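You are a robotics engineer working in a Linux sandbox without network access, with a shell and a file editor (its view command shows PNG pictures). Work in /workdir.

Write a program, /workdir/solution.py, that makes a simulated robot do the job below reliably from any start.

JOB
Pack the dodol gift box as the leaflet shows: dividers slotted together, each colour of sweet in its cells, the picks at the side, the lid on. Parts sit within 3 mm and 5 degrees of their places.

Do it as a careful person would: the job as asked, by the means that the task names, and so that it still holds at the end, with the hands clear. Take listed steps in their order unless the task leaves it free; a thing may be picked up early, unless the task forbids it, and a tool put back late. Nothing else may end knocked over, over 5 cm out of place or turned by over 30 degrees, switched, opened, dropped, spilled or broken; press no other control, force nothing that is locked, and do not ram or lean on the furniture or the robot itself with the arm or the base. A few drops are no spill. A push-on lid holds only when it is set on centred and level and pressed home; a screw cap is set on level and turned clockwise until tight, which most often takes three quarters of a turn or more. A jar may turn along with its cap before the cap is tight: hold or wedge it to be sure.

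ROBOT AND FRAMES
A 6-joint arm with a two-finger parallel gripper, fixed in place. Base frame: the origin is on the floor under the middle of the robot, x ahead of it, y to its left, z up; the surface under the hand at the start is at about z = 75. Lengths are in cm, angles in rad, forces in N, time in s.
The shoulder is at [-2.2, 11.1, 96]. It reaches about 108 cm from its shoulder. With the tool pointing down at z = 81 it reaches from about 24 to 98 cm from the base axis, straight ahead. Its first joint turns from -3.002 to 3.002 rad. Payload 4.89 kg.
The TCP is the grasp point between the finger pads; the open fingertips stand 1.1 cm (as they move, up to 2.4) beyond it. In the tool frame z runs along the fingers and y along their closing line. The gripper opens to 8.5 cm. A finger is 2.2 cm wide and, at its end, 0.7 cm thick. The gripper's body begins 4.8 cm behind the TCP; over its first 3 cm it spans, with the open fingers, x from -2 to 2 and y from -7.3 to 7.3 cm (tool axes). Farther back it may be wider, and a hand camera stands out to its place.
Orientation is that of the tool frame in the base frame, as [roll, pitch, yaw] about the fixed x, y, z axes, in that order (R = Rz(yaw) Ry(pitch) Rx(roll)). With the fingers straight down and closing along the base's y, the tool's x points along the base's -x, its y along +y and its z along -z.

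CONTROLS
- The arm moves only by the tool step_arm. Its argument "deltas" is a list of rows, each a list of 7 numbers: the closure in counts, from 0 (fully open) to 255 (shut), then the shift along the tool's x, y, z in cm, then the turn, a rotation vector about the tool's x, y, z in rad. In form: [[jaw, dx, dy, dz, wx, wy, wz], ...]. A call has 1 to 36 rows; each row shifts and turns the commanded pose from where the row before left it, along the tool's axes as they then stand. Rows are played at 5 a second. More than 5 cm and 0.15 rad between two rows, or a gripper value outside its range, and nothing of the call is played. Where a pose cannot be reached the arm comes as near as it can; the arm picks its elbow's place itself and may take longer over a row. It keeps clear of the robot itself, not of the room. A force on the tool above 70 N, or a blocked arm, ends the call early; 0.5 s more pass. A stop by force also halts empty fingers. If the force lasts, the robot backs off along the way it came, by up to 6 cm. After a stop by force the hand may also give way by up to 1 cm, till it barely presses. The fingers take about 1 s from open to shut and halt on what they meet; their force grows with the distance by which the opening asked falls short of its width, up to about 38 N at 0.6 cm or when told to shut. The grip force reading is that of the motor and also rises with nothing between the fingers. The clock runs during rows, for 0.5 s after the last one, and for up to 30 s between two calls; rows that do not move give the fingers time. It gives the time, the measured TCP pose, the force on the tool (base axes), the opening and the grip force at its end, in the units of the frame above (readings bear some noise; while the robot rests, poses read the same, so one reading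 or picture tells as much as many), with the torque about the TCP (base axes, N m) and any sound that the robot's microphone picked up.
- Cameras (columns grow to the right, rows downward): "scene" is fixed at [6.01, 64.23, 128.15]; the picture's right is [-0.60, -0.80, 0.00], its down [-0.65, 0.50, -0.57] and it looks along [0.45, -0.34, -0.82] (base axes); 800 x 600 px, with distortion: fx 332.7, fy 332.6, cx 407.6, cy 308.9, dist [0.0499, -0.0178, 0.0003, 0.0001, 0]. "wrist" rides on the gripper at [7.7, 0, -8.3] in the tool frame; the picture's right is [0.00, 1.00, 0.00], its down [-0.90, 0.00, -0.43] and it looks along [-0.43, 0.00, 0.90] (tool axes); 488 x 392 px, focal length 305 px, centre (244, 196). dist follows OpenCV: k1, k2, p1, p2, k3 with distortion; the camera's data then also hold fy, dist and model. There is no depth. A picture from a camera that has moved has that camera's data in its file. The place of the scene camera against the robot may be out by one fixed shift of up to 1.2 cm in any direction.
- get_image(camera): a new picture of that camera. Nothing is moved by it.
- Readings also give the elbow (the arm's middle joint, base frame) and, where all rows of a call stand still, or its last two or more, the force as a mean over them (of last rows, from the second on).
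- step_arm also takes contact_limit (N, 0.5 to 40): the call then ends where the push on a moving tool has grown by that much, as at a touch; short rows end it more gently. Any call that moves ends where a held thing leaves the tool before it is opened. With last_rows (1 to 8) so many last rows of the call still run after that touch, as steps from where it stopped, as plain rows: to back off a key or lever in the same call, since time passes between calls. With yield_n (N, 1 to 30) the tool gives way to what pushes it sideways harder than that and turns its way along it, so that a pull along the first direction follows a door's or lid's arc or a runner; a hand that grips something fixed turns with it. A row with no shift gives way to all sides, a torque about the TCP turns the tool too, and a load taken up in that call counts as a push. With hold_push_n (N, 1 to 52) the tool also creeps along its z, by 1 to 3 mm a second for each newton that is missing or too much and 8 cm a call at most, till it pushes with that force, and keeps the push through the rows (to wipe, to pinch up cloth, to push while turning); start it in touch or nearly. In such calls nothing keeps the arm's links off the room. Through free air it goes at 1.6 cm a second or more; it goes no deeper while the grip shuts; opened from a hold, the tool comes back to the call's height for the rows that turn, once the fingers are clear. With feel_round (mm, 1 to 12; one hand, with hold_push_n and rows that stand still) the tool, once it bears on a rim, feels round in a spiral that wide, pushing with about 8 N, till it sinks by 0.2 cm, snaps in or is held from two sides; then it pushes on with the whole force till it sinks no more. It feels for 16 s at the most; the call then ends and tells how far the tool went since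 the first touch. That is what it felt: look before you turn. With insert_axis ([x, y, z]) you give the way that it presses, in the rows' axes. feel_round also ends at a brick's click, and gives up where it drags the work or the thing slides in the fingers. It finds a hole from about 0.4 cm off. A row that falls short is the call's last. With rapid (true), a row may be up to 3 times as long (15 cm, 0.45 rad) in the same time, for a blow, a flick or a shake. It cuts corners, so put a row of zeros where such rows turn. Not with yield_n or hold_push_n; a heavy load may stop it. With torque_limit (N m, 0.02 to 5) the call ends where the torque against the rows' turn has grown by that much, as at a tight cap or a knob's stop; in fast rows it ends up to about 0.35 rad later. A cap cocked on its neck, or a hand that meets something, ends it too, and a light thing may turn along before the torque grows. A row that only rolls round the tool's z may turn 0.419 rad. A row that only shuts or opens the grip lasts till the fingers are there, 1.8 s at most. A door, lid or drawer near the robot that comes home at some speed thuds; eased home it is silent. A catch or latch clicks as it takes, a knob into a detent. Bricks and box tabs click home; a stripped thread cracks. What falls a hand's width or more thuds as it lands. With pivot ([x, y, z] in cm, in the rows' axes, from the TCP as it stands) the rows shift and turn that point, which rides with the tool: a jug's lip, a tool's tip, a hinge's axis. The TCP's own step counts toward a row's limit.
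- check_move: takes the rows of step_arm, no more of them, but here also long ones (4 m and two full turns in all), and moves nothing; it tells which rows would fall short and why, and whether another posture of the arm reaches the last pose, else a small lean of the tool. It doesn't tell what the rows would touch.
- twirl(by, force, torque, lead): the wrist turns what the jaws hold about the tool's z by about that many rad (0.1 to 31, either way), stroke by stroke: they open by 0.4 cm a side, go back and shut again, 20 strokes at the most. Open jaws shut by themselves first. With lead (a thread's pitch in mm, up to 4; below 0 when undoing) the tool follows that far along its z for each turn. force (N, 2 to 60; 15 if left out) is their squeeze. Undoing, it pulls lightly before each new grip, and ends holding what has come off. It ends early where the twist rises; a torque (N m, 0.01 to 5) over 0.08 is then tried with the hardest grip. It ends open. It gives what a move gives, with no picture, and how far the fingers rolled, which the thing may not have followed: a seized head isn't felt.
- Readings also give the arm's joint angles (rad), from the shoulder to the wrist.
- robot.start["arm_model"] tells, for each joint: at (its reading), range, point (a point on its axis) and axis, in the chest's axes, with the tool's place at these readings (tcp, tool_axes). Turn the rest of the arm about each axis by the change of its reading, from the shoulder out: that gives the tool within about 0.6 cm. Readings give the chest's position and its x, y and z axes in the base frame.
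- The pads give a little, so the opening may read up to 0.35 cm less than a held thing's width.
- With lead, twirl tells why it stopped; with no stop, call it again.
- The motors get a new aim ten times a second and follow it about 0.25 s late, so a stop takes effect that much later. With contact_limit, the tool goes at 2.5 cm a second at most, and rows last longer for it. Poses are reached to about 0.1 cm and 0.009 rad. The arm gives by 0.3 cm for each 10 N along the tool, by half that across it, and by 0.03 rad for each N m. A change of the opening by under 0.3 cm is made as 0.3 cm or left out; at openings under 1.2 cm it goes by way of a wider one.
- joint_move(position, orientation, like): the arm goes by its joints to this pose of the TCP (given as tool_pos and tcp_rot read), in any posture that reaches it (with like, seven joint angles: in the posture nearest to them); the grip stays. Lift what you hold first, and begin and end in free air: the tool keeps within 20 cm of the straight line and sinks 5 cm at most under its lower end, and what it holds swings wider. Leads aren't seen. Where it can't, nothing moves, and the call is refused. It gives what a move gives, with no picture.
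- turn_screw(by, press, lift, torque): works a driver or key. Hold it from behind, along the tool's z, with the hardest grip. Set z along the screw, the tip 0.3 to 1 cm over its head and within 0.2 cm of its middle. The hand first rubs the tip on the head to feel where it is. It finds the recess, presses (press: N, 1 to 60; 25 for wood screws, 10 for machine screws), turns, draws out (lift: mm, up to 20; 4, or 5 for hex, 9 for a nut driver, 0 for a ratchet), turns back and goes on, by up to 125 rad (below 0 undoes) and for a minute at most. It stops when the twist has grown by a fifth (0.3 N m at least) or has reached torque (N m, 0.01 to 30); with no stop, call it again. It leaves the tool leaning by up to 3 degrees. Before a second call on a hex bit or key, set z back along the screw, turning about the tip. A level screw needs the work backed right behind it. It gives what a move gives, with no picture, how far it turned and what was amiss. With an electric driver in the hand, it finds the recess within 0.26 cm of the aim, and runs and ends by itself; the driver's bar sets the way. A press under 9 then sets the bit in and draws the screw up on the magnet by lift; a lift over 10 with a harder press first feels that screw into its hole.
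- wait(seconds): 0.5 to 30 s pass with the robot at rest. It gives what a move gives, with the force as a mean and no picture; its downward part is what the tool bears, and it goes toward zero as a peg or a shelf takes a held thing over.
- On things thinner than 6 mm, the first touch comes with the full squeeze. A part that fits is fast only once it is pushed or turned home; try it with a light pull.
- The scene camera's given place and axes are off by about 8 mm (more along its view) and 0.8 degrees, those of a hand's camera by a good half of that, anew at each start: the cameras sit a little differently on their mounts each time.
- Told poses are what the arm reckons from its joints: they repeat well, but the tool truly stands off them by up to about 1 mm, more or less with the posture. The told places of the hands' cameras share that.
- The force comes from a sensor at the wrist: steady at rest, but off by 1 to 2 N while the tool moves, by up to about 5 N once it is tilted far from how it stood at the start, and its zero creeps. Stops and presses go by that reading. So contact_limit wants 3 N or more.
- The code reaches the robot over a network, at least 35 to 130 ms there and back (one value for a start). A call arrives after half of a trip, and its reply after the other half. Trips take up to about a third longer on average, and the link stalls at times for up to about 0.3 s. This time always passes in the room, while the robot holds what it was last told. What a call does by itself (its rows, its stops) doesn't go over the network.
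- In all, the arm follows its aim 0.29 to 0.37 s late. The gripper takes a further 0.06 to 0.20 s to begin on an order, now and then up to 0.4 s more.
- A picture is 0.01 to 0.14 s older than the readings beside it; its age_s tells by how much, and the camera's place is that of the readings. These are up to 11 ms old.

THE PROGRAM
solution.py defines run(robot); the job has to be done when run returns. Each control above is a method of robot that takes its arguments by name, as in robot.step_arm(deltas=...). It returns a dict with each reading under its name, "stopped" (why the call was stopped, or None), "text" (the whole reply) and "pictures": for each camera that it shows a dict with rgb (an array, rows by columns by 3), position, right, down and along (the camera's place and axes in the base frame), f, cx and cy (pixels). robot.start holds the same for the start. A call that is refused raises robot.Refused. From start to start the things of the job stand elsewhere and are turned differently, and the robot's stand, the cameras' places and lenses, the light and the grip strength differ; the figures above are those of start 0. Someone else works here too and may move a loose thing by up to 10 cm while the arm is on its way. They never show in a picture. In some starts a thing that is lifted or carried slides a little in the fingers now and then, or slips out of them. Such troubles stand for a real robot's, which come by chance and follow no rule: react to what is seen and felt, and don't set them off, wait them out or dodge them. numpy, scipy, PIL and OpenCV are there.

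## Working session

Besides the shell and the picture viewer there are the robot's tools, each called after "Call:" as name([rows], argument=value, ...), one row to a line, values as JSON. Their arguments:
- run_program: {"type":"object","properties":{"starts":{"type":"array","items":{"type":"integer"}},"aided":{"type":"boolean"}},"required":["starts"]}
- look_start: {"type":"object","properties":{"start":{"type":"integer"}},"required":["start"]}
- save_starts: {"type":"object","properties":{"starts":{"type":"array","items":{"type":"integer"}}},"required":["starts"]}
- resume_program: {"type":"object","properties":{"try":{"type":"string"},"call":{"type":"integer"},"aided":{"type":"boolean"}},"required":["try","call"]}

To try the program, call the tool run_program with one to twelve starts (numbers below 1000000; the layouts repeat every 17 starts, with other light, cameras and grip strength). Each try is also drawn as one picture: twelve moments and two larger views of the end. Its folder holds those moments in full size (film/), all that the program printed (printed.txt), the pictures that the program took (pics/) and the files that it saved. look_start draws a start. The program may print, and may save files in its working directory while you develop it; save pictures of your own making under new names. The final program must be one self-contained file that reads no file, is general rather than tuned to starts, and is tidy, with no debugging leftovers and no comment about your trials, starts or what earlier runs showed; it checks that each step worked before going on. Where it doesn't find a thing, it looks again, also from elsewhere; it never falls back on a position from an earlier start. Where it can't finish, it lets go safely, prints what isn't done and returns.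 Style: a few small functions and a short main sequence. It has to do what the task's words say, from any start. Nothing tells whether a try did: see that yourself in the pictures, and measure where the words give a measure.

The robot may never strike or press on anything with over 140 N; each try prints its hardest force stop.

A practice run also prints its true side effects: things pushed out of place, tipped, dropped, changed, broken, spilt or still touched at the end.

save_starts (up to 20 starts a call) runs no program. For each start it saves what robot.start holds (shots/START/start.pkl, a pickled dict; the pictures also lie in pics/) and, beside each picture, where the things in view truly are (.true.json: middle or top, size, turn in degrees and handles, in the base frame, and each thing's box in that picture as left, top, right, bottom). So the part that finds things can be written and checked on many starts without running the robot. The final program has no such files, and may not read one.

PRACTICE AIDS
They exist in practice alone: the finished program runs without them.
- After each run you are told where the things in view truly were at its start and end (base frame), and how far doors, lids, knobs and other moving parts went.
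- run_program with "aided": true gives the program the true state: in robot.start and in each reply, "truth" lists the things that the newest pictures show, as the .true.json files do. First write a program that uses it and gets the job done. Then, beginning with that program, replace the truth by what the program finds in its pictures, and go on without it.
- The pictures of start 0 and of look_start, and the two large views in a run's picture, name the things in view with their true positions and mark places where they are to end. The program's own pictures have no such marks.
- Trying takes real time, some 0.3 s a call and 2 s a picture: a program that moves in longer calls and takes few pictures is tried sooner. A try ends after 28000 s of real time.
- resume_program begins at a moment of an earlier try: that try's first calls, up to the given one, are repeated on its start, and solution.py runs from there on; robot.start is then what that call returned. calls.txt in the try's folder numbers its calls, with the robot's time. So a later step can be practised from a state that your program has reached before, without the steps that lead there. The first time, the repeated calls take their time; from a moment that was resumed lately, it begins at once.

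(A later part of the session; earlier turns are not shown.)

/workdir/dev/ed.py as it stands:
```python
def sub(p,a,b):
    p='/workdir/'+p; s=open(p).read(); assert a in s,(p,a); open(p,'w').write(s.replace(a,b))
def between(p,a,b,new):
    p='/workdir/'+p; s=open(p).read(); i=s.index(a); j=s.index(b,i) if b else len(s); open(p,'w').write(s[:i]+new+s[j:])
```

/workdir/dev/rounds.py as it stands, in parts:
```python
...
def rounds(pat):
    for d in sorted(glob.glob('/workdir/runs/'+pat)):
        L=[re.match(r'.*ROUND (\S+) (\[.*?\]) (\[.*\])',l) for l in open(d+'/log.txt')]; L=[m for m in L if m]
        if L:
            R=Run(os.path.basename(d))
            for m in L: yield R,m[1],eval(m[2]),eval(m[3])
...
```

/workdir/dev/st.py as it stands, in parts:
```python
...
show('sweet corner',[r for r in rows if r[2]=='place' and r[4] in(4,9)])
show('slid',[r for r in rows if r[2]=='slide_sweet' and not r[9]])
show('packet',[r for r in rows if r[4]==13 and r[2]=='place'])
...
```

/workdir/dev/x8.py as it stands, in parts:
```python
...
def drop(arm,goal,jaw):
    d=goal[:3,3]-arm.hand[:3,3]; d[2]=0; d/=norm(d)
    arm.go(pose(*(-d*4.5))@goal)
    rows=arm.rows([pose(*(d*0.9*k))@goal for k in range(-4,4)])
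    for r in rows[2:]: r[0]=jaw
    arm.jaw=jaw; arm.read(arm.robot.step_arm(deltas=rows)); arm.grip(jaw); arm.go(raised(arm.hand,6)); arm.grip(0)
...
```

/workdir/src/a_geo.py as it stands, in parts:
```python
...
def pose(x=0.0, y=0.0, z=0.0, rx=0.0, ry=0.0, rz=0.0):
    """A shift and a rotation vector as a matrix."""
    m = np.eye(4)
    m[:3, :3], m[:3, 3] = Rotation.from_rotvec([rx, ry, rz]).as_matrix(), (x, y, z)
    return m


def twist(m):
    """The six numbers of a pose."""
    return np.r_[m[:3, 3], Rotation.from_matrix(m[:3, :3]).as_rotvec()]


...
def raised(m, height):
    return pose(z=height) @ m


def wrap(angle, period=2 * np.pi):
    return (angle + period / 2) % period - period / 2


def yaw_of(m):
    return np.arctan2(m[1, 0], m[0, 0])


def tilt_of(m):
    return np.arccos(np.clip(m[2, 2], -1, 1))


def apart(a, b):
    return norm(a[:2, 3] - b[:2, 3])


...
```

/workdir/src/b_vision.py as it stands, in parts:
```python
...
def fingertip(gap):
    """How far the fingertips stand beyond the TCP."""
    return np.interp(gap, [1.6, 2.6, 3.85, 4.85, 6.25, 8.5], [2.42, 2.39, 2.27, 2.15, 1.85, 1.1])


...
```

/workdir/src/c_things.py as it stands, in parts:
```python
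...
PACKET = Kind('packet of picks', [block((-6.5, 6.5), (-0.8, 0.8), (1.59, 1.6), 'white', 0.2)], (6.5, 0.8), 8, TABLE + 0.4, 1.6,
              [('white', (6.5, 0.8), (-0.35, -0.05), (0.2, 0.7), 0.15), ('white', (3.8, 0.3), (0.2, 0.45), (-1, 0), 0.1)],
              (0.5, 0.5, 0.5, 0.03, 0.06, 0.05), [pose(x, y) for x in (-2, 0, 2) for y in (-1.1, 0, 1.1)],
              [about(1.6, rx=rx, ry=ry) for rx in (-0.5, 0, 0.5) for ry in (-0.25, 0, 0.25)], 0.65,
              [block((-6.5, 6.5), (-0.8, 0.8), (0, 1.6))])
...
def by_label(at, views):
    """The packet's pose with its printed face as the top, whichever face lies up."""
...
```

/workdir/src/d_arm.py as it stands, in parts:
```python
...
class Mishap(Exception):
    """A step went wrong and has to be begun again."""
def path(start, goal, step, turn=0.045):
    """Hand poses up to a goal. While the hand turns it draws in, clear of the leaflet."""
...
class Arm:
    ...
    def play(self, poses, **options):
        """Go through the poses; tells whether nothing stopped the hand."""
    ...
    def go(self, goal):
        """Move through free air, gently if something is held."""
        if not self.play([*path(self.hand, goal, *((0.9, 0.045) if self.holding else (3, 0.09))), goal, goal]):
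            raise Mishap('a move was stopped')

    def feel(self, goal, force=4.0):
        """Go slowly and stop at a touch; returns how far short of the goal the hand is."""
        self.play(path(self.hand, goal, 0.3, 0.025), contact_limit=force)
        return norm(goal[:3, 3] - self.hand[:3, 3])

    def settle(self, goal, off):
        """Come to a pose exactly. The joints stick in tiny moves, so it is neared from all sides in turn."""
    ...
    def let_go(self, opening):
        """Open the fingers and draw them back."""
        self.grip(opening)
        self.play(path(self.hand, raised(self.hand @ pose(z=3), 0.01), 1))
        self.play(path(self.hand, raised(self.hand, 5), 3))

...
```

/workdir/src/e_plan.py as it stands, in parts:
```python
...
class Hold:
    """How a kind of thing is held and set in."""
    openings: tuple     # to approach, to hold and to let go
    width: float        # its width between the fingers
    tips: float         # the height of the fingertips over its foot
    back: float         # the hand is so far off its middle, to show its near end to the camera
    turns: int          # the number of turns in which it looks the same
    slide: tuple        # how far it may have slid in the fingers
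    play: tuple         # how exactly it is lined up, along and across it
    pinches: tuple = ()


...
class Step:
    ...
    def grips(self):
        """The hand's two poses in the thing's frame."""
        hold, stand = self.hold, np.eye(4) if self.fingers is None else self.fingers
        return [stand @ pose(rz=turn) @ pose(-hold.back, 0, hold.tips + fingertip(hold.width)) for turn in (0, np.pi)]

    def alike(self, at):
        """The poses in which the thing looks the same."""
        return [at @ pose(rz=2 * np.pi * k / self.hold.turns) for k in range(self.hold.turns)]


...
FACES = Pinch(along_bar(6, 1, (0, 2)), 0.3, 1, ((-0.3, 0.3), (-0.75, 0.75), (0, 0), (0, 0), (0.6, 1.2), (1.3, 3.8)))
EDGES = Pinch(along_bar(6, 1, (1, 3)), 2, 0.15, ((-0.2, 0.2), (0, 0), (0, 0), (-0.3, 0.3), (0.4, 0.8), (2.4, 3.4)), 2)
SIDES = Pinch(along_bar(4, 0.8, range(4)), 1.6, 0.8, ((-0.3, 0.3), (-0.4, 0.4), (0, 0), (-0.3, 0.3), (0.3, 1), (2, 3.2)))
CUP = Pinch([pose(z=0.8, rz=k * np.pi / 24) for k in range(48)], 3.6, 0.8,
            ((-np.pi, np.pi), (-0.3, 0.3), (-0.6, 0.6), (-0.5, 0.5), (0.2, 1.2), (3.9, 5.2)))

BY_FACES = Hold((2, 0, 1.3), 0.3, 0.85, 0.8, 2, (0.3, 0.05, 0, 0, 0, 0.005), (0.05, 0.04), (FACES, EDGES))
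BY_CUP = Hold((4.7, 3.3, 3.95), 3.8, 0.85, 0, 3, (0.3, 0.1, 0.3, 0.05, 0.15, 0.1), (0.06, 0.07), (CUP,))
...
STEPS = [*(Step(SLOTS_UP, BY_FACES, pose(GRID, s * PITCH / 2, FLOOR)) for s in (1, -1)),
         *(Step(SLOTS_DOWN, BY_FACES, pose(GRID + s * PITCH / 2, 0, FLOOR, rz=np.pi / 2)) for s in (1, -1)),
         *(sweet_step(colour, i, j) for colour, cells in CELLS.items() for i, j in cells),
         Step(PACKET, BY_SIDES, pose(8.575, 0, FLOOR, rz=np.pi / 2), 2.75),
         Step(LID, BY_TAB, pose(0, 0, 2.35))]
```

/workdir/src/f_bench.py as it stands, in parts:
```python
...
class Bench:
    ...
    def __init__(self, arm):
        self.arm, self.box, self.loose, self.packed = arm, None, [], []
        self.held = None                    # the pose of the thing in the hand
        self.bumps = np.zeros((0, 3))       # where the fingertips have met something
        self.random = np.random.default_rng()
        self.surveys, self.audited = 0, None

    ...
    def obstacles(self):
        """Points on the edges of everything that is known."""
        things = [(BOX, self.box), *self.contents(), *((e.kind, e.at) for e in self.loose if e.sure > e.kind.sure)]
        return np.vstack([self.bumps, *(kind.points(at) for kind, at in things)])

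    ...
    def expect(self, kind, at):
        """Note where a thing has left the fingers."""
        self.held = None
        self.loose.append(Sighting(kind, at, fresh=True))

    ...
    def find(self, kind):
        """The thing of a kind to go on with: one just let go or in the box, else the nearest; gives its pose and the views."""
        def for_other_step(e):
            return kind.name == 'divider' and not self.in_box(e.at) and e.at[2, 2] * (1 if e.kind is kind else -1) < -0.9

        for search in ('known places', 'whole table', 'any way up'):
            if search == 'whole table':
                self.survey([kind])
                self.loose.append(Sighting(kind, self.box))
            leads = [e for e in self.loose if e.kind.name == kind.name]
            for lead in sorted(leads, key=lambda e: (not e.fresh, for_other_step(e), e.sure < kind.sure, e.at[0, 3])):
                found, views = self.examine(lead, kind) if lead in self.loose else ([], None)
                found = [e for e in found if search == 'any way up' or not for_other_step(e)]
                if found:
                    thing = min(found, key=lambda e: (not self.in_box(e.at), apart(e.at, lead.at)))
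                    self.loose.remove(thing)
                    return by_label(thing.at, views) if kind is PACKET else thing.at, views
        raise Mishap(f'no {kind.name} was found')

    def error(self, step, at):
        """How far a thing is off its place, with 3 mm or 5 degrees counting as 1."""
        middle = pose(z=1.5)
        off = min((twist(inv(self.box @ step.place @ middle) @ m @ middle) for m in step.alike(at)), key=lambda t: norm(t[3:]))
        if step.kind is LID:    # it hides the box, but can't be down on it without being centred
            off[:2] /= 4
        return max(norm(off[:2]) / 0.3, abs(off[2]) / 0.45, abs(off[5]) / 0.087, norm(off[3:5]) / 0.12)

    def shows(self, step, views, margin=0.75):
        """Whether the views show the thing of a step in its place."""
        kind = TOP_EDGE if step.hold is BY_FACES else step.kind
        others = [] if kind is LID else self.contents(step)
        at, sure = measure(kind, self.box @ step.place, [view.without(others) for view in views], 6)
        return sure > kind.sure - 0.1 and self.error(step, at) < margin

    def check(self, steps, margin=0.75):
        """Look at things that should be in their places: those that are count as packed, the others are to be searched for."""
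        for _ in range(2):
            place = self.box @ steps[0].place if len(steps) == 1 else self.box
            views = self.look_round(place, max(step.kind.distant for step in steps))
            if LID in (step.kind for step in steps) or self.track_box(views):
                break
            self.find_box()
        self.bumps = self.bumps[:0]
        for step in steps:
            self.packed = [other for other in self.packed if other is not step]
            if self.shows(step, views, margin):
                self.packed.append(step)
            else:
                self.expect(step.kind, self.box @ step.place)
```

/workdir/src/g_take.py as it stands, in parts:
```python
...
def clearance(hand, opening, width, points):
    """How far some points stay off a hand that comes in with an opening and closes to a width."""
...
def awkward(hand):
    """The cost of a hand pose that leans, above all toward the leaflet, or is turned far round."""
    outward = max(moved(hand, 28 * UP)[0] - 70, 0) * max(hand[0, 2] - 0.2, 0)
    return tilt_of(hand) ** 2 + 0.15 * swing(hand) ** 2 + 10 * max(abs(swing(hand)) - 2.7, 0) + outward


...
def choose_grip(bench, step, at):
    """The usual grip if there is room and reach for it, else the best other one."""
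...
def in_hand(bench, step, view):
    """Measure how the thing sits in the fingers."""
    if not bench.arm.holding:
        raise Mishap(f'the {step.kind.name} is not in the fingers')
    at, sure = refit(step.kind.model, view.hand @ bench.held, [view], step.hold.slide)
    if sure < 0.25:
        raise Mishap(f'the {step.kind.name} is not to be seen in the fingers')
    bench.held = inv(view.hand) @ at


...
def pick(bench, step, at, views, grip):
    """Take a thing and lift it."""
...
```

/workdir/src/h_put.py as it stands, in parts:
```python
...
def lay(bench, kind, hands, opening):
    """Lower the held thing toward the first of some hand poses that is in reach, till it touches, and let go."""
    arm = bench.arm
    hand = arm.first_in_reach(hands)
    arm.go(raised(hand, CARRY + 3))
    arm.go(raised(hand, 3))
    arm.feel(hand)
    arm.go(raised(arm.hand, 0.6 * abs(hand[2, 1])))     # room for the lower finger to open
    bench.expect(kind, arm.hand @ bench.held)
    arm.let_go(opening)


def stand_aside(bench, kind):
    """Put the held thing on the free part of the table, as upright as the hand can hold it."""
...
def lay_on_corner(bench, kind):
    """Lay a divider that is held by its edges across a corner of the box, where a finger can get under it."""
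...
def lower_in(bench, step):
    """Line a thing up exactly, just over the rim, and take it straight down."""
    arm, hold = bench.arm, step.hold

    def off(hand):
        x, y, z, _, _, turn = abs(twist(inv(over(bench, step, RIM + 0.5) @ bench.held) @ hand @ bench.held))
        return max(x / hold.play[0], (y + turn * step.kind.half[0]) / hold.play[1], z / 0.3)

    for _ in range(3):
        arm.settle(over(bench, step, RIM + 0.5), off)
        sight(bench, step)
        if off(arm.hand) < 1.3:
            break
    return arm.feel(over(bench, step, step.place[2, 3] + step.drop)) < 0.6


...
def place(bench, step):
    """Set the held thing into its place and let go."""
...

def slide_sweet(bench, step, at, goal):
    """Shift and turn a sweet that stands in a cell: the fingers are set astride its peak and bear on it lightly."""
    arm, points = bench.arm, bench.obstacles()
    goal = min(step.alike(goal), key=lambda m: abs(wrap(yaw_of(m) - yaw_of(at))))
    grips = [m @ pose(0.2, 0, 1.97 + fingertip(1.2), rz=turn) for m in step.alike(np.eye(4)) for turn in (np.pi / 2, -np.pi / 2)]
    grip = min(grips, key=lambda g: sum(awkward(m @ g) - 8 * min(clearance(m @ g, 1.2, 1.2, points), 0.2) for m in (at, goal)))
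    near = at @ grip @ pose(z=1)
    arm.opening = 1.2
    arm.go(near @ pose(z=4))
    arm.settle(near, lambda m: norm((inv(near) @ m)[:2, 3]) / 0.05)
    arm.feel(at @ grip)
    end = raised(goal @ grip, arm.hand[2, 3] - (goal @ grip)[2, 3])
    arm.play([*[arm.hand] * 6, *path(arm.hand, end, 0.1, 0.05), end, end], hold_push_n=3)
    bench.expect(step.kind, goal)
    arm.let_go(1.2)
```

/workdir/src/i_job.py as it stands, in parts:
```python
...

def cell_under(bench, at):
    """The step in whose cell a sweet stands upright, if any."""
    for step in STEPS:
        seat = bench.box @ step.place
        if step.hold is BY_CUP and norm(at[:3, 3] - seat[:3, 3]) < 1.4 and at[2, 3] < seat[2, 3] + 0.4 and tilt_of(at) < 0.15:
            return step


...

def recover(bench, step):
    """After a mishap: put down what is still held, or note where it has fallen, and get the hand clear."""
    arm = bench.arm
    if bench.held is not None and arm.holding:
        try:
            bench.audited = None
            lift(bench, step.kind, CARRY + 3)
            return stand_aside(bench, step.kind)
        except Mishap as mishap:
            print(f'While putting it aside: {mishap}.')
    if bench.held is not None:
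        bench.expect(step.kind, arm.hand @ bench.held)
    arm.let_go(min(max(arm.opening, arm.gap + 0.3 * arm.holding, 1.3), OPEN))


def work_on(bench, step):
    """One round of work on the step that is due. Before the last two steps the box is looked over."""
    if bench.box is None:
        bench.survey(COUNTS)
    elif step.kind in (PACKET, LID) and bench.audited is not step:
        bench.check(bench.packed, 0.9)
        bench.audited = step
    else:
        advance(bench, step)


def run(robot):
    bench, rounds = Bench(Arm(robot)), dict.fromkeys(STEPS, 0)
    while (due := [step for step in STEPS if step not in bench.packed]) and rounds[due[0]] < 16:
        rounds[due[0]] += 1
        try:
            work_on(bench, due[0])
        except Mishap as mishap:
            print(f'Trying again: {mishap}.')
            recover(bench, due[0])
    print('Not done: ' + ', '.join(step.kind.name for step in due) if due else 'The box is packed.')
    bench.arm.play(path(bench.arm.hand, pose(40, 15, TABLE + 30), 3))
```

Call:
run_program(starts=[10,7], aided=true)

```text
start 10: the program ran to its end; ended at 443 s after 299 calls; force stops 0; side effects: none; picture: runs/022_start10/film.png
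truly, at the start (base frame, cm): red gift box middle [66.9, 11.8, 77.0], turned 13.0 degrees; slotted card divider middle [51.1, 38.1, 76.8], turned -87.0 degrees; slotted card divider middle [55.1, 38.3, 76.8], turned -87.0 degrees; slotted card divider middle [59.1, 38.4, 76.8], turned -87.0 degrees; slotted card divider middle [63.1, 38.6, 76.8], turned -87.0 degrees; brown soursop sweet middle [76.7, 49.1, 77.3], turned 105.0 degrees; brown soursop sweet middle [67.1, 46.8, 77.3], turned -1.0 degrees; brown soursop sweet middle [57.4, -13.4, 77.3], turned -170.0 degrees; green pandan sweet middle [78.3, 41.3, 77.3], turned -82.0 degrees; green pandan sweet middle [69.0, 37.6, 77.3], turned -157.0 degrees; green pandan sweet middle [41.3, -13.1, 76.5], turned -60.0 degrees; purple yam sweet middle [77.2, 26.9, 77.3], turned 60.0 degrees; purple yam sweet middle [69.0, 30.4, 77.3], turned 148.0 degrees; purple yam sweet middle [43.7, -25.0, 76.5], turned -50.0 degrees; bamboo pick packet middle [56.3, -32.5, 76.6], turned -79.0 degrees; window lid middle [71.0, -22.4, 77.9], turned -92.0 degrees
truly, at the end (base frame, cm): red gift box middle [66.9, 11.8, 77.0], turned 12.0 degrees; slotted card divider middle [51.1, 38.1, 76.8], turned -87.0 degrees; slotted card divider middle [55.1, 38.3, 76.8], turned -87.0 degrees; slotted card divider middle [59.1, 38.4, 76.8], turned -87.0 degrees; slotted card divider middle [63.1, 38.6, 76.8], turned -87.0 degrees; brown soursop sweet middle [76.7, 49.1, 77.3], turned 105.0 degrees; brown soursop sweet middle [67.1, 46.8, 77.3], turned -1.0 degrees; brown soursop sweet middle [65.3, 13.1, 76.9], turned 127.0 degrees; green pandan sweet middle [78.3, 41.3, 77.3], turned -82.0 degrees; green pandan sweet middle [69.0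, 37.6, 77.3], turned -157.0 degrees; green pandan sweet middle [41.3, -13.1, 76.5], turned -60.0 degrees; purple yam sweet middle [77.2, 26.9, 77.3], turned 60.0 degrees; purple yam sweet middle [69.0, 30.4, 77.3], turned 148.0 degrees; purple yam sweet middle [43.7, -25.0, 76.5], turned -50.0 degrees; bamboo pick packet middle [56.3, -32.5, 76.6], turned -79.0 degrees; window lid middle [71.0, -22.4, 77.9], turned -92.0 degrees

start 7: the program ran to its end; ended at 415 s after 288 calls; force stops 0; side effects: none; picture: runs/022_start7/film.png
truly, at the start (base frame, cm): red gift box middle [70.4, 28.9, 77.0], turned -85.0 degrees; slotted card divider middle [56.5, 58.7, 76.8], turned -90.0 degrees; slotted card divider middle [60.5, 58.7, 76.8], turned -90.0 degrees; slotted card divider middle [64.5, 58.7, 76.8], turned -90.0 degrees; slotted card divider middle [68.5, 58.7, 76.8], turned -90.0 degrees; brown soursop sweet middle [83.2, 65.7, 77.3], turned 60.0 degrees; brown soursop sweet middle [76.2, 69.5, 77.3], turned 166.0 degrees; brown soursop sweet middle [59.5, 11.4, 77.3], turned 145.0 degrees; green pandan sweet middle [84.3, 57.7, 77.3], turned -168.0 degrees; green pandan sweet middle [74.0, 58.7, 77.3], turned 98.0 degrees; green pandan sweet middle [59.1, -6.9, 77.3], turned -17.0 degrees; purple yam sweet middle [78.7, 47.2, 77.3], turned -145.0 degrees; purple yam sweet middle [72.4, 44.0, 77.0], turned -74.0 degrees; purple yam sweet middle [61.0, -14.3, 77.3], turned -21.0 degrees; bamboo pick packet middle [47.5, 4.8, 75.8], turned -126.0 degrees; window lid middle [76.3, 0.9, 77.9], turned -94.0 degrees
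truly, at the end (base frame, cm): red gift box middle [70.4, 28.9, 77.0], turned -85.0 degrees; slotted card divider middle [56.5, 58.7, 76.8], turned -90.0 degrees; slotted card divider middle [60.5, 58.7, 76.8], turned -90.0 degrees; slotted card divider middle [64.5, 58.7, 76.8], turned -90.0 degrees; slotted card divider middle [68.5, 58.7, 76.8], turned -90.0 degrees; brown soursop sweet middle [83.2, 65.7, 77.3], turned 60.0 degrees; brown soursop sweet middle [76.2, 69.5, 77.3], turned 166.0 degrees; brown soursop sweet middle [72.0, 31.2, 76.9], turned 148.0 degrees; green pandan sweet middle [84.3, 57.7, 77.3], turned -168.0 degrees; green pandan sweet middle [74.0, 58.7, 77.3], turned 98.0 degrees; green pandan sweet middle [59.1, -6.9, 77.3], turned -17.0 degrees; purple yam sweet middle [78.7, 47.2, 77.3], turned -145.0 degrees; purple yam sweet middle [72.4, 44.0, 77.0], turned -74.0 degrees; purple yam sweet middle [61.0, -14.3, 77.3], turned -21.0 degrees; bamboo pick packet middle [47.5, 4.8, 75.8], turned -126.0 degrees; window lid middle [76.3, 0.9, 77.9], turned -94.0 degrees
```

```bash
cd /workdir && for s in 10 7; do grep -h "TRIAL\|error\|STOP" runs/022_start$s/log.txt; echo; done
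```

```text
[52]   STOP stopped in row 14: the force on the tool changed by as much  t 102.6 [64.61, 13.06, 78.62] F [-0.3, -0.6, -0.3] T [0.06, -0.06, 0.01] gap 3.74
[65] error brown #5 0.55 sure 0.65 (-0.02 -0.18 0.06 | -0.8 -0.8 2.2)<true 0.07 -0.12 z76.9 turn 2 t0>
[91] TRIAL top 3 2 10 0 0 F [-0.6, -1.1, 0.8] z 1.55 hand [0.04 0.03] 9.9 -> [0.04 0.1 ] 9.7 box [-0.    0.01]
[107] TRIAL top 3 4 -10 0 0 F [-0.9, -1.1, 3.2] z 1.57 hand [ 0. -0.] -9.9 -> [ 0.04 -0.  ] -10.1 box [-0.01 -0.01]
[123] TRIAL top 2.4 3 10 0 0 F [-0.3, -0.9, 2.7] z 1.56 hand [ 0.03 -0.01] 9.6 -> [-0.01 -0.12] 9.9 box [ 0.02 -0.01]
[139] TRIAL top 3.2 3 -10 0 0 F [-1.1, -0.1, 3.0] z 1.56 hand [0.04 0.01] -9.9 -> [0.06 0.04] -9.0 box [ 0.01 -0.01]
[159] TRIAL top 3 3 5 0.2 0 F [-0.4, -1.4, 3.1] z 1.56 hand [ 0.24 -0.02] 4.9 -> [0.18 0.02] 4.5 box [-0.01  0.  ]
[175] TRIAL top 3 3 -5 0 0.2 F [-0.9, -2.3, 3.0] z 1.58 hand [-0.01  0.18] -4.6 -> [0.03 0.28] -4.6 box [0.01 0.01]
[191] TRIAL top 3 1 10 0 0 F [0.1, -0.7, -0.1] z 1.61 hand [0.02 0.04] 9.8 -> [0.   0.04] 4.7 box [-0.01  0.01]
[208] TRIAL top 2.7 6 -10 0 0 F [-1.3, -0.5, 7.2] z 1.57 hand [0.04 0.06] -9.6 -> [0.12 0.13] -10.0 box [ 0.01 -0.01]
[224] TRIAL top 2.7 2 10 -0.2 -0.2 F [-0.1, -0.1, 2.6] z 1.56 hand [-0.17 -0.12] 9.9 -> [-0.27 -0.12] 10.5 box [-0.02 -0.01]
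[232]   STOP stopped in row 8: the held thing left the tool; the commande t 356.0 [65.12, 13.05, 79.82] F [0.4, -0.9, 0.3] T [0.11, 0.08, -0.02] gap 1.36
[245] TRIAL helix 1.45 0.5 15 (1.72, 6.3, [-0.8, -0.7, 4.6]) -> [-0.05 -0.16] -6.4 box [0.01 0.01]
[250]   STOP stopped in row 10: the held thing left the tool; the command t 379.8 [65.26, 13.01, 79.78] F [-0.2, -0.6, 1.5] T [0.12, 0.0, -0.01] gap 1.44
[263] TRIAL helix 1.45 0.8 -30 (1.52, 2.5, [-0.7, -1.2, 4.8]) -> [-0.03 -0.01] -6.1 box [ 0.01 -0.01]
[281] TRIAL helix 1.65 0.4 20 (1.68, 0.9, [0.3, -0.6, 1.8]) -> [-0.02 -0.21] -4.2 box [-0.02  0.01]
[286]   STOP stopped in row 11: the held thing left the tool; the command t 428.6 [65.4, 12.83, 79.94] F [0.1, -2.0, -0.2] T [0.26, 0.02, -0.02] gap 1.21
[299] TRIAL helix 1.25 1 -30 (1.52, 9.4, [-0.8, -1.1, 5.9]) -> [-0.01 -0.04] 3.7 box [ 0.01 -0.01]

[46]   STOP stopped in row 14: the force on the tool changed by as much  t 90.8 [72.37, 30.9, 78.54] F [-0.2, 0.0, 0.8] T [-0.01, -0.02, 0.0] gap 3.74
[59] error brown #5 0.72 sure 0.63 (0.14 0.11 0.01 | 0.7 -0.5 -3.6)<true 0.17 0.07 z76.9 turn -3 t0>
[84] TRIAL top 3 2 10 0 0 F [0.3, 0.4, 0.7] z 1.60 hand [-0.01  0.  ] 10.0 -> [0. 0.] 4.5 box [-0.01 -0.  ]
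[100] TRIAL top 3 4 -10 0 0 F [0.6, 0.5, 2.7] z 1.61 hand [-0.01  0.01] -9.8 -> [0.01 0.06] -6.8 box [-0.02  0.01]
[116] TRIAL top 2.4 3 10 0 0 F [-0.2, -0.2, 2.5] z 1.60 hand [-0.01  0.03] 10.1 -> [-0.    0.04] 10.2 box [ 0.01 -0.01]
[132] TRIAL top 3.2 3 -10 0 0 F [-0.1, 0.2, 3.8] z 1.59 hand [ 0.01 -0.02] -10.3 -> [-0.02 -0.02] -6.0 box [-0.  0.]
[148] TRIAL top 3 3 5 0.2 0 F [-0.3, 0.7, 2.4] z 1.58 hand [ 0.28 -0.01] 4.8 -> [0.09 0.01] 0.5 box [0. 0.]
[164] TRIAL top 3 3 -5 0 0.2 F [-0.3, -0.8, 4.5] z 1.59 hand [0.02 0.2 ] -5.3 -> [-0.    0.18] -4.3 box [ 0. -0.]
[180] TRIAL top 3 1 10 0 0 F [0.4, 0.8, 2.4] z 1.61 hand [0.03 0.03] 10.2 -> [0.   0.02] 1.2 box [-0.   -0.01]
[196] TRIAL top 2.7 6 -10 0 0 F [1.5, 0.3, 5.9] z 1.57 hand [ 0.   -0.04] -9.9 -> [-0.04 -0.03] -9.6 box [-0.    0.02]
[212] TRIAL top 2.7 2 10 -0.2 -0.2 F [-0.5, 0.4, 3.1] z 1.60 hand [-0.2  -0.17] 9.9 -> [-0.23 -0.15] 8.6 box [ 0.01 -0.01]
[231] TRIAL helix 1.45 0.5 15 (1.52, 0.9, [-0.1, 0.7, 4.0]) -> [ 0.   -0.01] 1.4 box [-0.02  0.01]
[237]   STOP stopped in row 9: the held thing left the tool; the commande t 348.9 [72.04, 31.06, 79.79] F [0.0, 0.0, 0.1] T [0.0, -0.01, -0.02] gap 1.44
[250] TRIAL helix 1.45 0.8 -30 (1.6, 2.8, [-0.3, 0.3, 4.5]) -> [0.01 0.01] 1.0 box [0.01 0.  ]
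[254]   STOP stopped in row 1: the held thing left the tool; the commande t 370.9 [71.94, 31.03, 79.59] F [0.6, 0.3, 1.8] T [-0.03, 0.03, -0.01] gap 1.68
[268] TRIAL helix 1.65 0.4 20 (1.68, 1.8, [0.6, 0.3, 1.8]) -> [-0.01  0.04] -5.5 box [0.01 0.01]
[275]   STOP stopped in row 12: the held thing left the tool; the command t 400.2 [72.03, 31.23, 80.16] F [-0.1, 0.7, 0.3] T [-0.08, 0.0, -0.03] gap 1.13
[288] TRIAL helix 1.25 1 -30 (1.6, 11.4, [-1.5, -0.2, 5.9]) -> [0.07 0.13] 0.9 box [-0.02  0.02]
```

```bash
cd /workdir
python3 dev/st.py '019_*'; cat dev/ed.py; cat dev/fake.py
```

```text
divider          n  16 rms xy 0.04 0.04 z 0.05 yaw 0.1 | meas-true yaw 0.1 | >.75: 0 max 0.41 | sure min 0.76 med 0.82
sweet low        n  28 rms xy 0.08 0.07 z 0.03 yaw 2.4 | meas-true yaw 0.9 | >.75: 2 max 1.12 | sure min 0.58 med 0.72
sweet corner     n   8 rms xy 0.10 0.06 z 0.02 yaw 3.4 | meas-true yaw 0.9 | >.75: 3 max 0.96 | sure min 0.58 med 0.71
slid             n  40 rms xy 0.18 0.18 z 0.03 yaw 2.4 | meas-true yaw 0.9 | >.75: 21 max 1.48 | sure min 0.57 med 0.70
packet           n   4 rms xy 0.06 0.18 z 0.05 yaw 0.4 | meas-true yaw 0.6 | >.75: 1 max 0.81 | sure min 0.93 med 0.96
lid              n   4 rms xy 0.04 0.07 z 0.05 yaw 0.1 | meas-true yaw 0.1 | >.75: 0 max 0.16 | sure min 0.85 med 0.88
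again div        n  32 rms xy 0.03 0.03 z 0.05 yaw 0.1 | meas-true yaw 0.2 | >.75: 0 max 0.31 | sure min 0.80 med 0.86
again sweet      n  75 rms xy 0.13 0.08 z 0.05 yaw 2.2 | meas-true yaw 0.9 | >.75: 11 max 0.89 | sure min 0.54 med 0.70
again packet     n   6 rms xy 0.06 0.17 z 0.03 yaw 0.4 | meas-true yaw 0.7 | >.75: 2 max 0.82 | sure min 0.94 med 0.96
def sub(p,a,b):
    p='/workdir/'+p; s=open(p).read(); assert a in s,(p,a); open(p,'w').write(s.replace(a,b))
def between(p,a,b,new):
    p='/workdir/'+p; s=open(p).read(); i=s.index(a); j=s.index(b,i) if b else len(s); open(p,'w').write(s[:i]+new+s[j:])
# smoke test: kinematic fake robot with an oracle in place of vision
import os,sys,glob,pickle,time
os.makedirs('/tmp/fake',exist_ok=True); os.chdir('/tmp/fake')
for f in sorted(glob.glob('/workdir/src/[a-z]_*.py')): exec(compile(open(f).read(),f,'exec'))
NOM=np.eye(4); NOM[:3,:3]=np.array([[0,1,0],[-0.9023,0,-0.4311],[-0.4311,0,0.9023]]).T; NOM[:3,3]=[7.7,0,-8.3]
BOXAT=pose(72,26,75,rz=0.4)
W=[[BOX,BOXAT],[LID,pose(77,-9,75.8,rz=1)],[PACKET,pose(51,-2,75.4,rz=.3)]]
W+=[[SLOTS_UP,pose(45,50+4*k,75.8)@about(1,rx=np.pi*(k>1))] for k in range(4)]
W+=[[kind,pose(45+8*j+20*(i==2),-16+14*(i==1)*3+70*(i==2),75.6,rz=j)] for i,kind in enumerate(SWEETS.values()) for j in range(3)]
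def cands(model):
    for k,at in W:
        if k.model is model: yield at
        elif k is SLOTS_UP and model is TOP_EDGE.model: yield at if at[2,2]>0 else at@about(1,rx=np.pi)
        elif k is SLOTS_UP and model is SLOTS_DOWN.model: yield at@about(1,rx=np.pi)
def fit(model,at,views,freedom,reaches=(8,),mount_freedom=None):
    n=3 if any(model is k.model for k in SWEETS.values()) else 1 if model is BOX.model else 2
    c=[m@pose(rz=2*np.pi*k/n) for m in cands(model) for k in range(n)]; m=min(c,key=lambda m:norm(m[:3,3]-at[:3,3])+.1*norm(twist(inv(at)@m)[3:]))
    return (m,.9) if norm(m[:3,3]-at[:3,3])<2.5 else (at,.1)
def spot(views,kind,middle,count,anyhow=False): return [m for m in cands(kind.model) if norm(m[:2,3]-middle)<(NEAR if anyhow else 30)][:count]
def measure(kind,rough,views,reach=8): return fit(kind.model,rough,views,0)
measure_anyhow=measure
class Robot:
    class Refused(Exception): pass
    def __init__(s,drops): s.tool=pose(40,42,99)@FLIP; s.gap=8.5; s.t=0; s.held=None; s.drops=drops; s.lifts=0; s.start=s.get_image()
    def rep(s,**k): return dict(tool_pos=s.tool[:3,3].round(2).tolist(),tcp_rot=Rotation.from_matrix(s.tool[:3,:3]).as_euler('xyz'),finger_gap=s.gap,grasp_force=20*bool(s.held),stopped=None,time=round(s.t),text='',force=[0,0,0],**k)
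    def get_image(s,camera=None):
        c=s.tool@NOM; return s.rep(pictures=dict(wrist=dict(rgb=np.full((392,488,3),128,np.uint8),f=305,cx=244,cy=196,position=c[:3,3],right=c[:3,0],down=c[:3,1],along=c[:3,2])))
    def check_move(s,deltas):
        t=s.tool
        for r in deltas: t=t@pose(*r[1:])
        return dict(text='every row is in reach' if wrist_reach(t@FLIP)<92 else 'no')
    def step_arm(s,deltas,**k):
        assert 1<=len(deltas)<=36
        for r in deltas:
            assert 0<=r[0]<=255 and norm(r[1:4])<=5 and norm(r[4:])<=.15,r
            s.tool=s.tool@pose(*r[1:]); s.t+=.2; want=8.5-r[0]/30; hand=s.tool@FLIP
            if s.held and want>s.gap:
                w=s.held[0]; s.held=None
                if w[0] is not LID and w[1][2,3]<79 and tilt_of(w[1])<.2 or w[0] in SWEETS.values() and tilt_of(w[1])<1:
                    w[1]=pose(*w[1][:2,3],75.4 if BOX.distance(BOXAT,w[1][:3,3])<.1 else 75,rz=yaw_of(w[1]))
            if not s.held:
                if want<s.gap:
                    for w in W[1:]:
                        p=moved(inv(hand),w[0].points(w[1])); p=p[(abs(p[:,0])<1.1)&(p[:,2]>-fingertip(want))&(p[:,2]<2)&(abs(p[:,1])<s.gap/2)]
                        width=np.ptp(p[:,1]) if len(p) else 0; width=.3 if w[0] is SLOTS_UP and 0<width and want<.1 else width
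                        if w[0] is LID and norm(hand[:2,3]-w[1][:2,3])<2: width=.6
                        if width>want: s.held=(w,inv(hand)@w[1]); s.gap=round(width,2); s.lifts+=1; break
                if not s.held: s.gap=want
            if s.held:
                s.held[0][1]=hand@s.held[1]
                if s.lifts in s.drops and s.held[0][1][2,3]>80 and BOX.distance(BOXAT,hand[:3,3])<1:
                    s.held[0][1]=s.drops.pop(s.lifts)(s.held[0][1]); s.held=None; s.gap=want; r=s.rep(); r.update(stopped='the held thing left',wrist_torque=0); return r
        s.t+=.5; return s.rep()
exec(open('/workdir/dev/wrap.py').read())
D={'0':{},'1':{1:lambda m:BOXAT@pose(0,0,.55)@pose(rx=np.pi/2)@pose(z=-1),6:lambda m:BOXAT@pose(GRID+.5,PITCH,.4,rz=.4)},
   '2':{5:lambda m:BOXAT@pose(GRID,0,2.2)@pose(rx=2.48)@pose(z=-1.5)},'3':{1:lambda m:pose(50,20,75.15)@pose(rx=np.pi/2),14+2:lambda m:BOXAT@pose(0,0,3.3)@about(.8,rx=np.pi/2)}}
run(Robot(D[sys.argv[1]]))
```

```bash
cd /workdir && PYTHONPATH=dev python3 - <<'E'
from ed import *
sub('src/e_plan.py',"""    slide: tuple        # how far it may have slid in the fingers
    play: tuple         # how exactly it is lined up, along and across it
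    pinches: tuple = ()
""","""    slip: tuple         # how far it may have slid in the fingers
    pinches: tuple = ()
    touches: tuple = ()     # the opening, and the places for the fingertips, to slide it from above
""")
between('src/e_plan.py',"BY_FACES = ","GRID, ","""ON_CUP = 2.5, [pose(z=1.6, rz=k * np.pi / 12) @ pose(x) for k in range(24) for x in (-0.7, -0.35, 0, 0.35, 0.7)]
ON_TOP = 0, [pose(0, y, 1.6, rz=turn) for y in np.linspace(-0.9, 0.9, 37) for turn in (0, np.pi)]

BY_FACES = Hold((2, 0, 1.3), 0.3, 0.85, 0.8, 2, (0.3, 0.05, 0, 0, 0, 0.005), (FACES, EDGES))
BY_CUP = Hold((4.7, 3.3, 3.95), 3.8, 0.85, 0, 3, (0.3, 0.1, 0.3, 0.05, 0.15, 0.1), (CUP,), ON_CUP)
BY_SIDES = Hold((3.5, 1.25, 2.15), 1.6, 1.0, 0, 2, (0.3, 0.1, 0.1, 0, 0.02, 0.01), (SIDES,), ON_TOP)
BY_TAB = Hold((2.8, 0, 2.8), 0.6, 2.6, 1.2, 2, (0.3, 0.1, 0.2, 0.01, 0.02, 0.01))
""")
sub('src/g_take.py','step.hold.slide','step.hold.slip')
sub('src/h_put.py',"    arm, hold = bench.arm, step.hold\n\n    def off","    arm = bench.arm\n\n    def off")
sub('src/h_put.py',"max(x / hold.play[0], (y + turn * step.kind.half[0]) / hold.play[1], z / 0.3)","max(x, y + turn * step.kind.half[0], z / 4) / 0.075")
between('src/h_put.py',"def slide_sweet",None,'''def slide(bench, step, at, seat):
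    """Shift and turn a thing that stands near a seat: the fingertips bear on it lightly and take it along."""
    arm, points, (opening, touches) = bench.arm, bench.obstacles(), step.hold.touches
    goal = min(step.alike(seat), key=lambda m: abs(wrap(yaw_of(m) - yaw_of(at))))
    at = pose(*at[:2, 3], goal[2, 3], rz=yaw_of(at))

    def cost(grip):
        before, after = (min(clearance(m @ grip, opening, opening, points), 0.15) for m in (at, goal))
        return awkward(at @ grip) + awkward(goal @ grip) + norm(grip[:2, 3]) - 30 * before - 10 * after

    grip = min((raised(touch, fingertip(opening) + 0.05) for touch in touches), key=cost)
    bench.expect(step.kind, at)
    near, arm.opening = raised(at @ grip, 2.2), opening
    arm.go(raised(near, 3))
    arm.settle(near, lambda m: norm((inv(near) @ m)[:2, 3]) / 0.05)
    if arm.feel(at @ grip) > 0.3:
        raise Mishap('the fingers met something')
    end = goal @ inv(at) @ arm.hand
    arm.play([*[arm.hand] * 8, *path(arm.hand, end, 0.1), end, end], hold_push_n=4)
    arm.let_go(opening)
''')
between('src/i_job.py',"def cell_under","def recover",'''def seat_under(bench, hold, at):
    """The step on whose seat a sweet or the packet stands upright, if any."""
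    for step in STEPS:
        seat = bench.box @ step.place
        if step.hold is hold and hold.touches and apart(at, seat) < 2.2 and at[2, 3] < seat[2, 3] + 0.4 and tilt_of(at) < 0.15:
            return step


def advance(bench, step):
    """Look at the thing of a step and do what brings it nearer to its place; once it is seen there, it counts as packed."""
    kind = step.kind
    at, views = bench.find(kind)
    for other in STEPS:
        if other.kind is kind and other not in bench.packed and apart(at, bench.box @ other.place) < 2 and bench.shows(other, views):
            return bench.packed.append(other)
    under = seat_under(bench, step.hold, at)
    if under and (under.kind is kind or apart(at, bench.box @ under.place) > 0.2):
        return slide(bench, step, at, bench.box @ under.place)
    at = by_label(at, views) if kind is PACKET else at
    bench.expect(kind, at)
    grip = choose_grip(bench, step, at)
    pick(bench, step, at, views, grip)
    bench.loose = [e for e in bench.loose if e.at is not at]
    if grip.pinch is EDGES:
        lay_on_corner(bench, kind)
    elif grip.pinch or min(norm(twist(bench.held @ stand)[3:]) for stand in step.grips()) > 0.14:
        stand_aside(bench, kind)
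    else:
        place(bench, step)


''')
sub('src/f_bench.py',"return by_label(thing.at, views) if kind is PACKET else thing.at, views","return thing.at, views")
sub('src/f_bench.py',"def shows(self, step, views, margin=0.75):","def shows(self, step, views):")
sub('src/f_bench.py',"self.error(step, at) < margin","self.error(step, at) < self.margin")
sub('src/f_bench.py',"def check(self, steps, margin=0.75):","def check(self, steps):")
sub('src/f_bench.py',"self.shows(step, views, margin)","self.shows(step, views)")
sub('src/f_bench.py',"        self.random = np","        self.margin = 1.0                   # the share of the tolerance that passes for being in place\n        self.random = np")
sub('src/i_job.py',"        bench.check(bench.packed, 0.9)\n","        bench.margin = 0.9\n        bench.check(bench.packed)\n")
sub('src/i_job.py',"        rounds[due[0]] += 1\n","        rounds[due[0]] += 1\n        bench.margin = min(0.55 + 0.03 * rounds[due[0]], 0.9)\n")
sub('dev/wrap.py',"'slide_sweet'","'slide'")
sub('dev/st.py',"slide_sweet","slide")
E
./mk.sh && for n in 0 1 2 3; do OMP_NUM_THREADS=1 python3 dev/fake.py $n; grep -c work_on /tmp/fake/log.txt; grep "MISHAP\|Trace\|slide" /tmp/fake/log.txt | sort | cut -c1-100 | head -5; done
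```

```text
1310 solution.py
Not done: lid
34
Not done: lid
40
[180] MISHAP in place a move was stopped
[39] MISHAP in place a move was stopped
Not done: lid
37
[214] MISHAP in place a move was stopped
Not done: lid
40
[39] MISHAP in place a move was stopped
[588] MISHAP in place a move was stopped
numpy/_core/fromnumeric.py:3860: RuntimeWarning: Mean of empty slice.
  return _methods._mean(a, axis=axis, dtype=dtype,
numpy/_core/_methods.py:136: RuntimeWarning: invalid value encountered in divide
  ret = um.true_divide(
numpy/_core/fromnumeric.py:3860: RuntimeWarning: Mean of empty slice.
  return _methods._mean(a, axis=axis, dtype=dtype,
numpy/_core/_methods.py:136: RuntimeWarning: invalid value encountered in divide
  ret = um.true_divide(
numpy/_core/fromnumeric.py:3860: RuntimeWarning: Mean of empty slice.
  return _methods._mean(a, axis=axis, dtype=dtype,
numpy/_core/_methods.py:136: RuntimeWarning: invalid value encountered in divide
  ret = um.true_divide(
numpy/_core/fromnumeric.py:3860: RuntimeWarning: Mean of empty slice.
  return _methods._mean(a, axis=axis, dtype=dtype,
numpy/_core/_methods.py:136: RuntimeWarning: invalid value encountered in divide
  ret = um.true_divide(
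```

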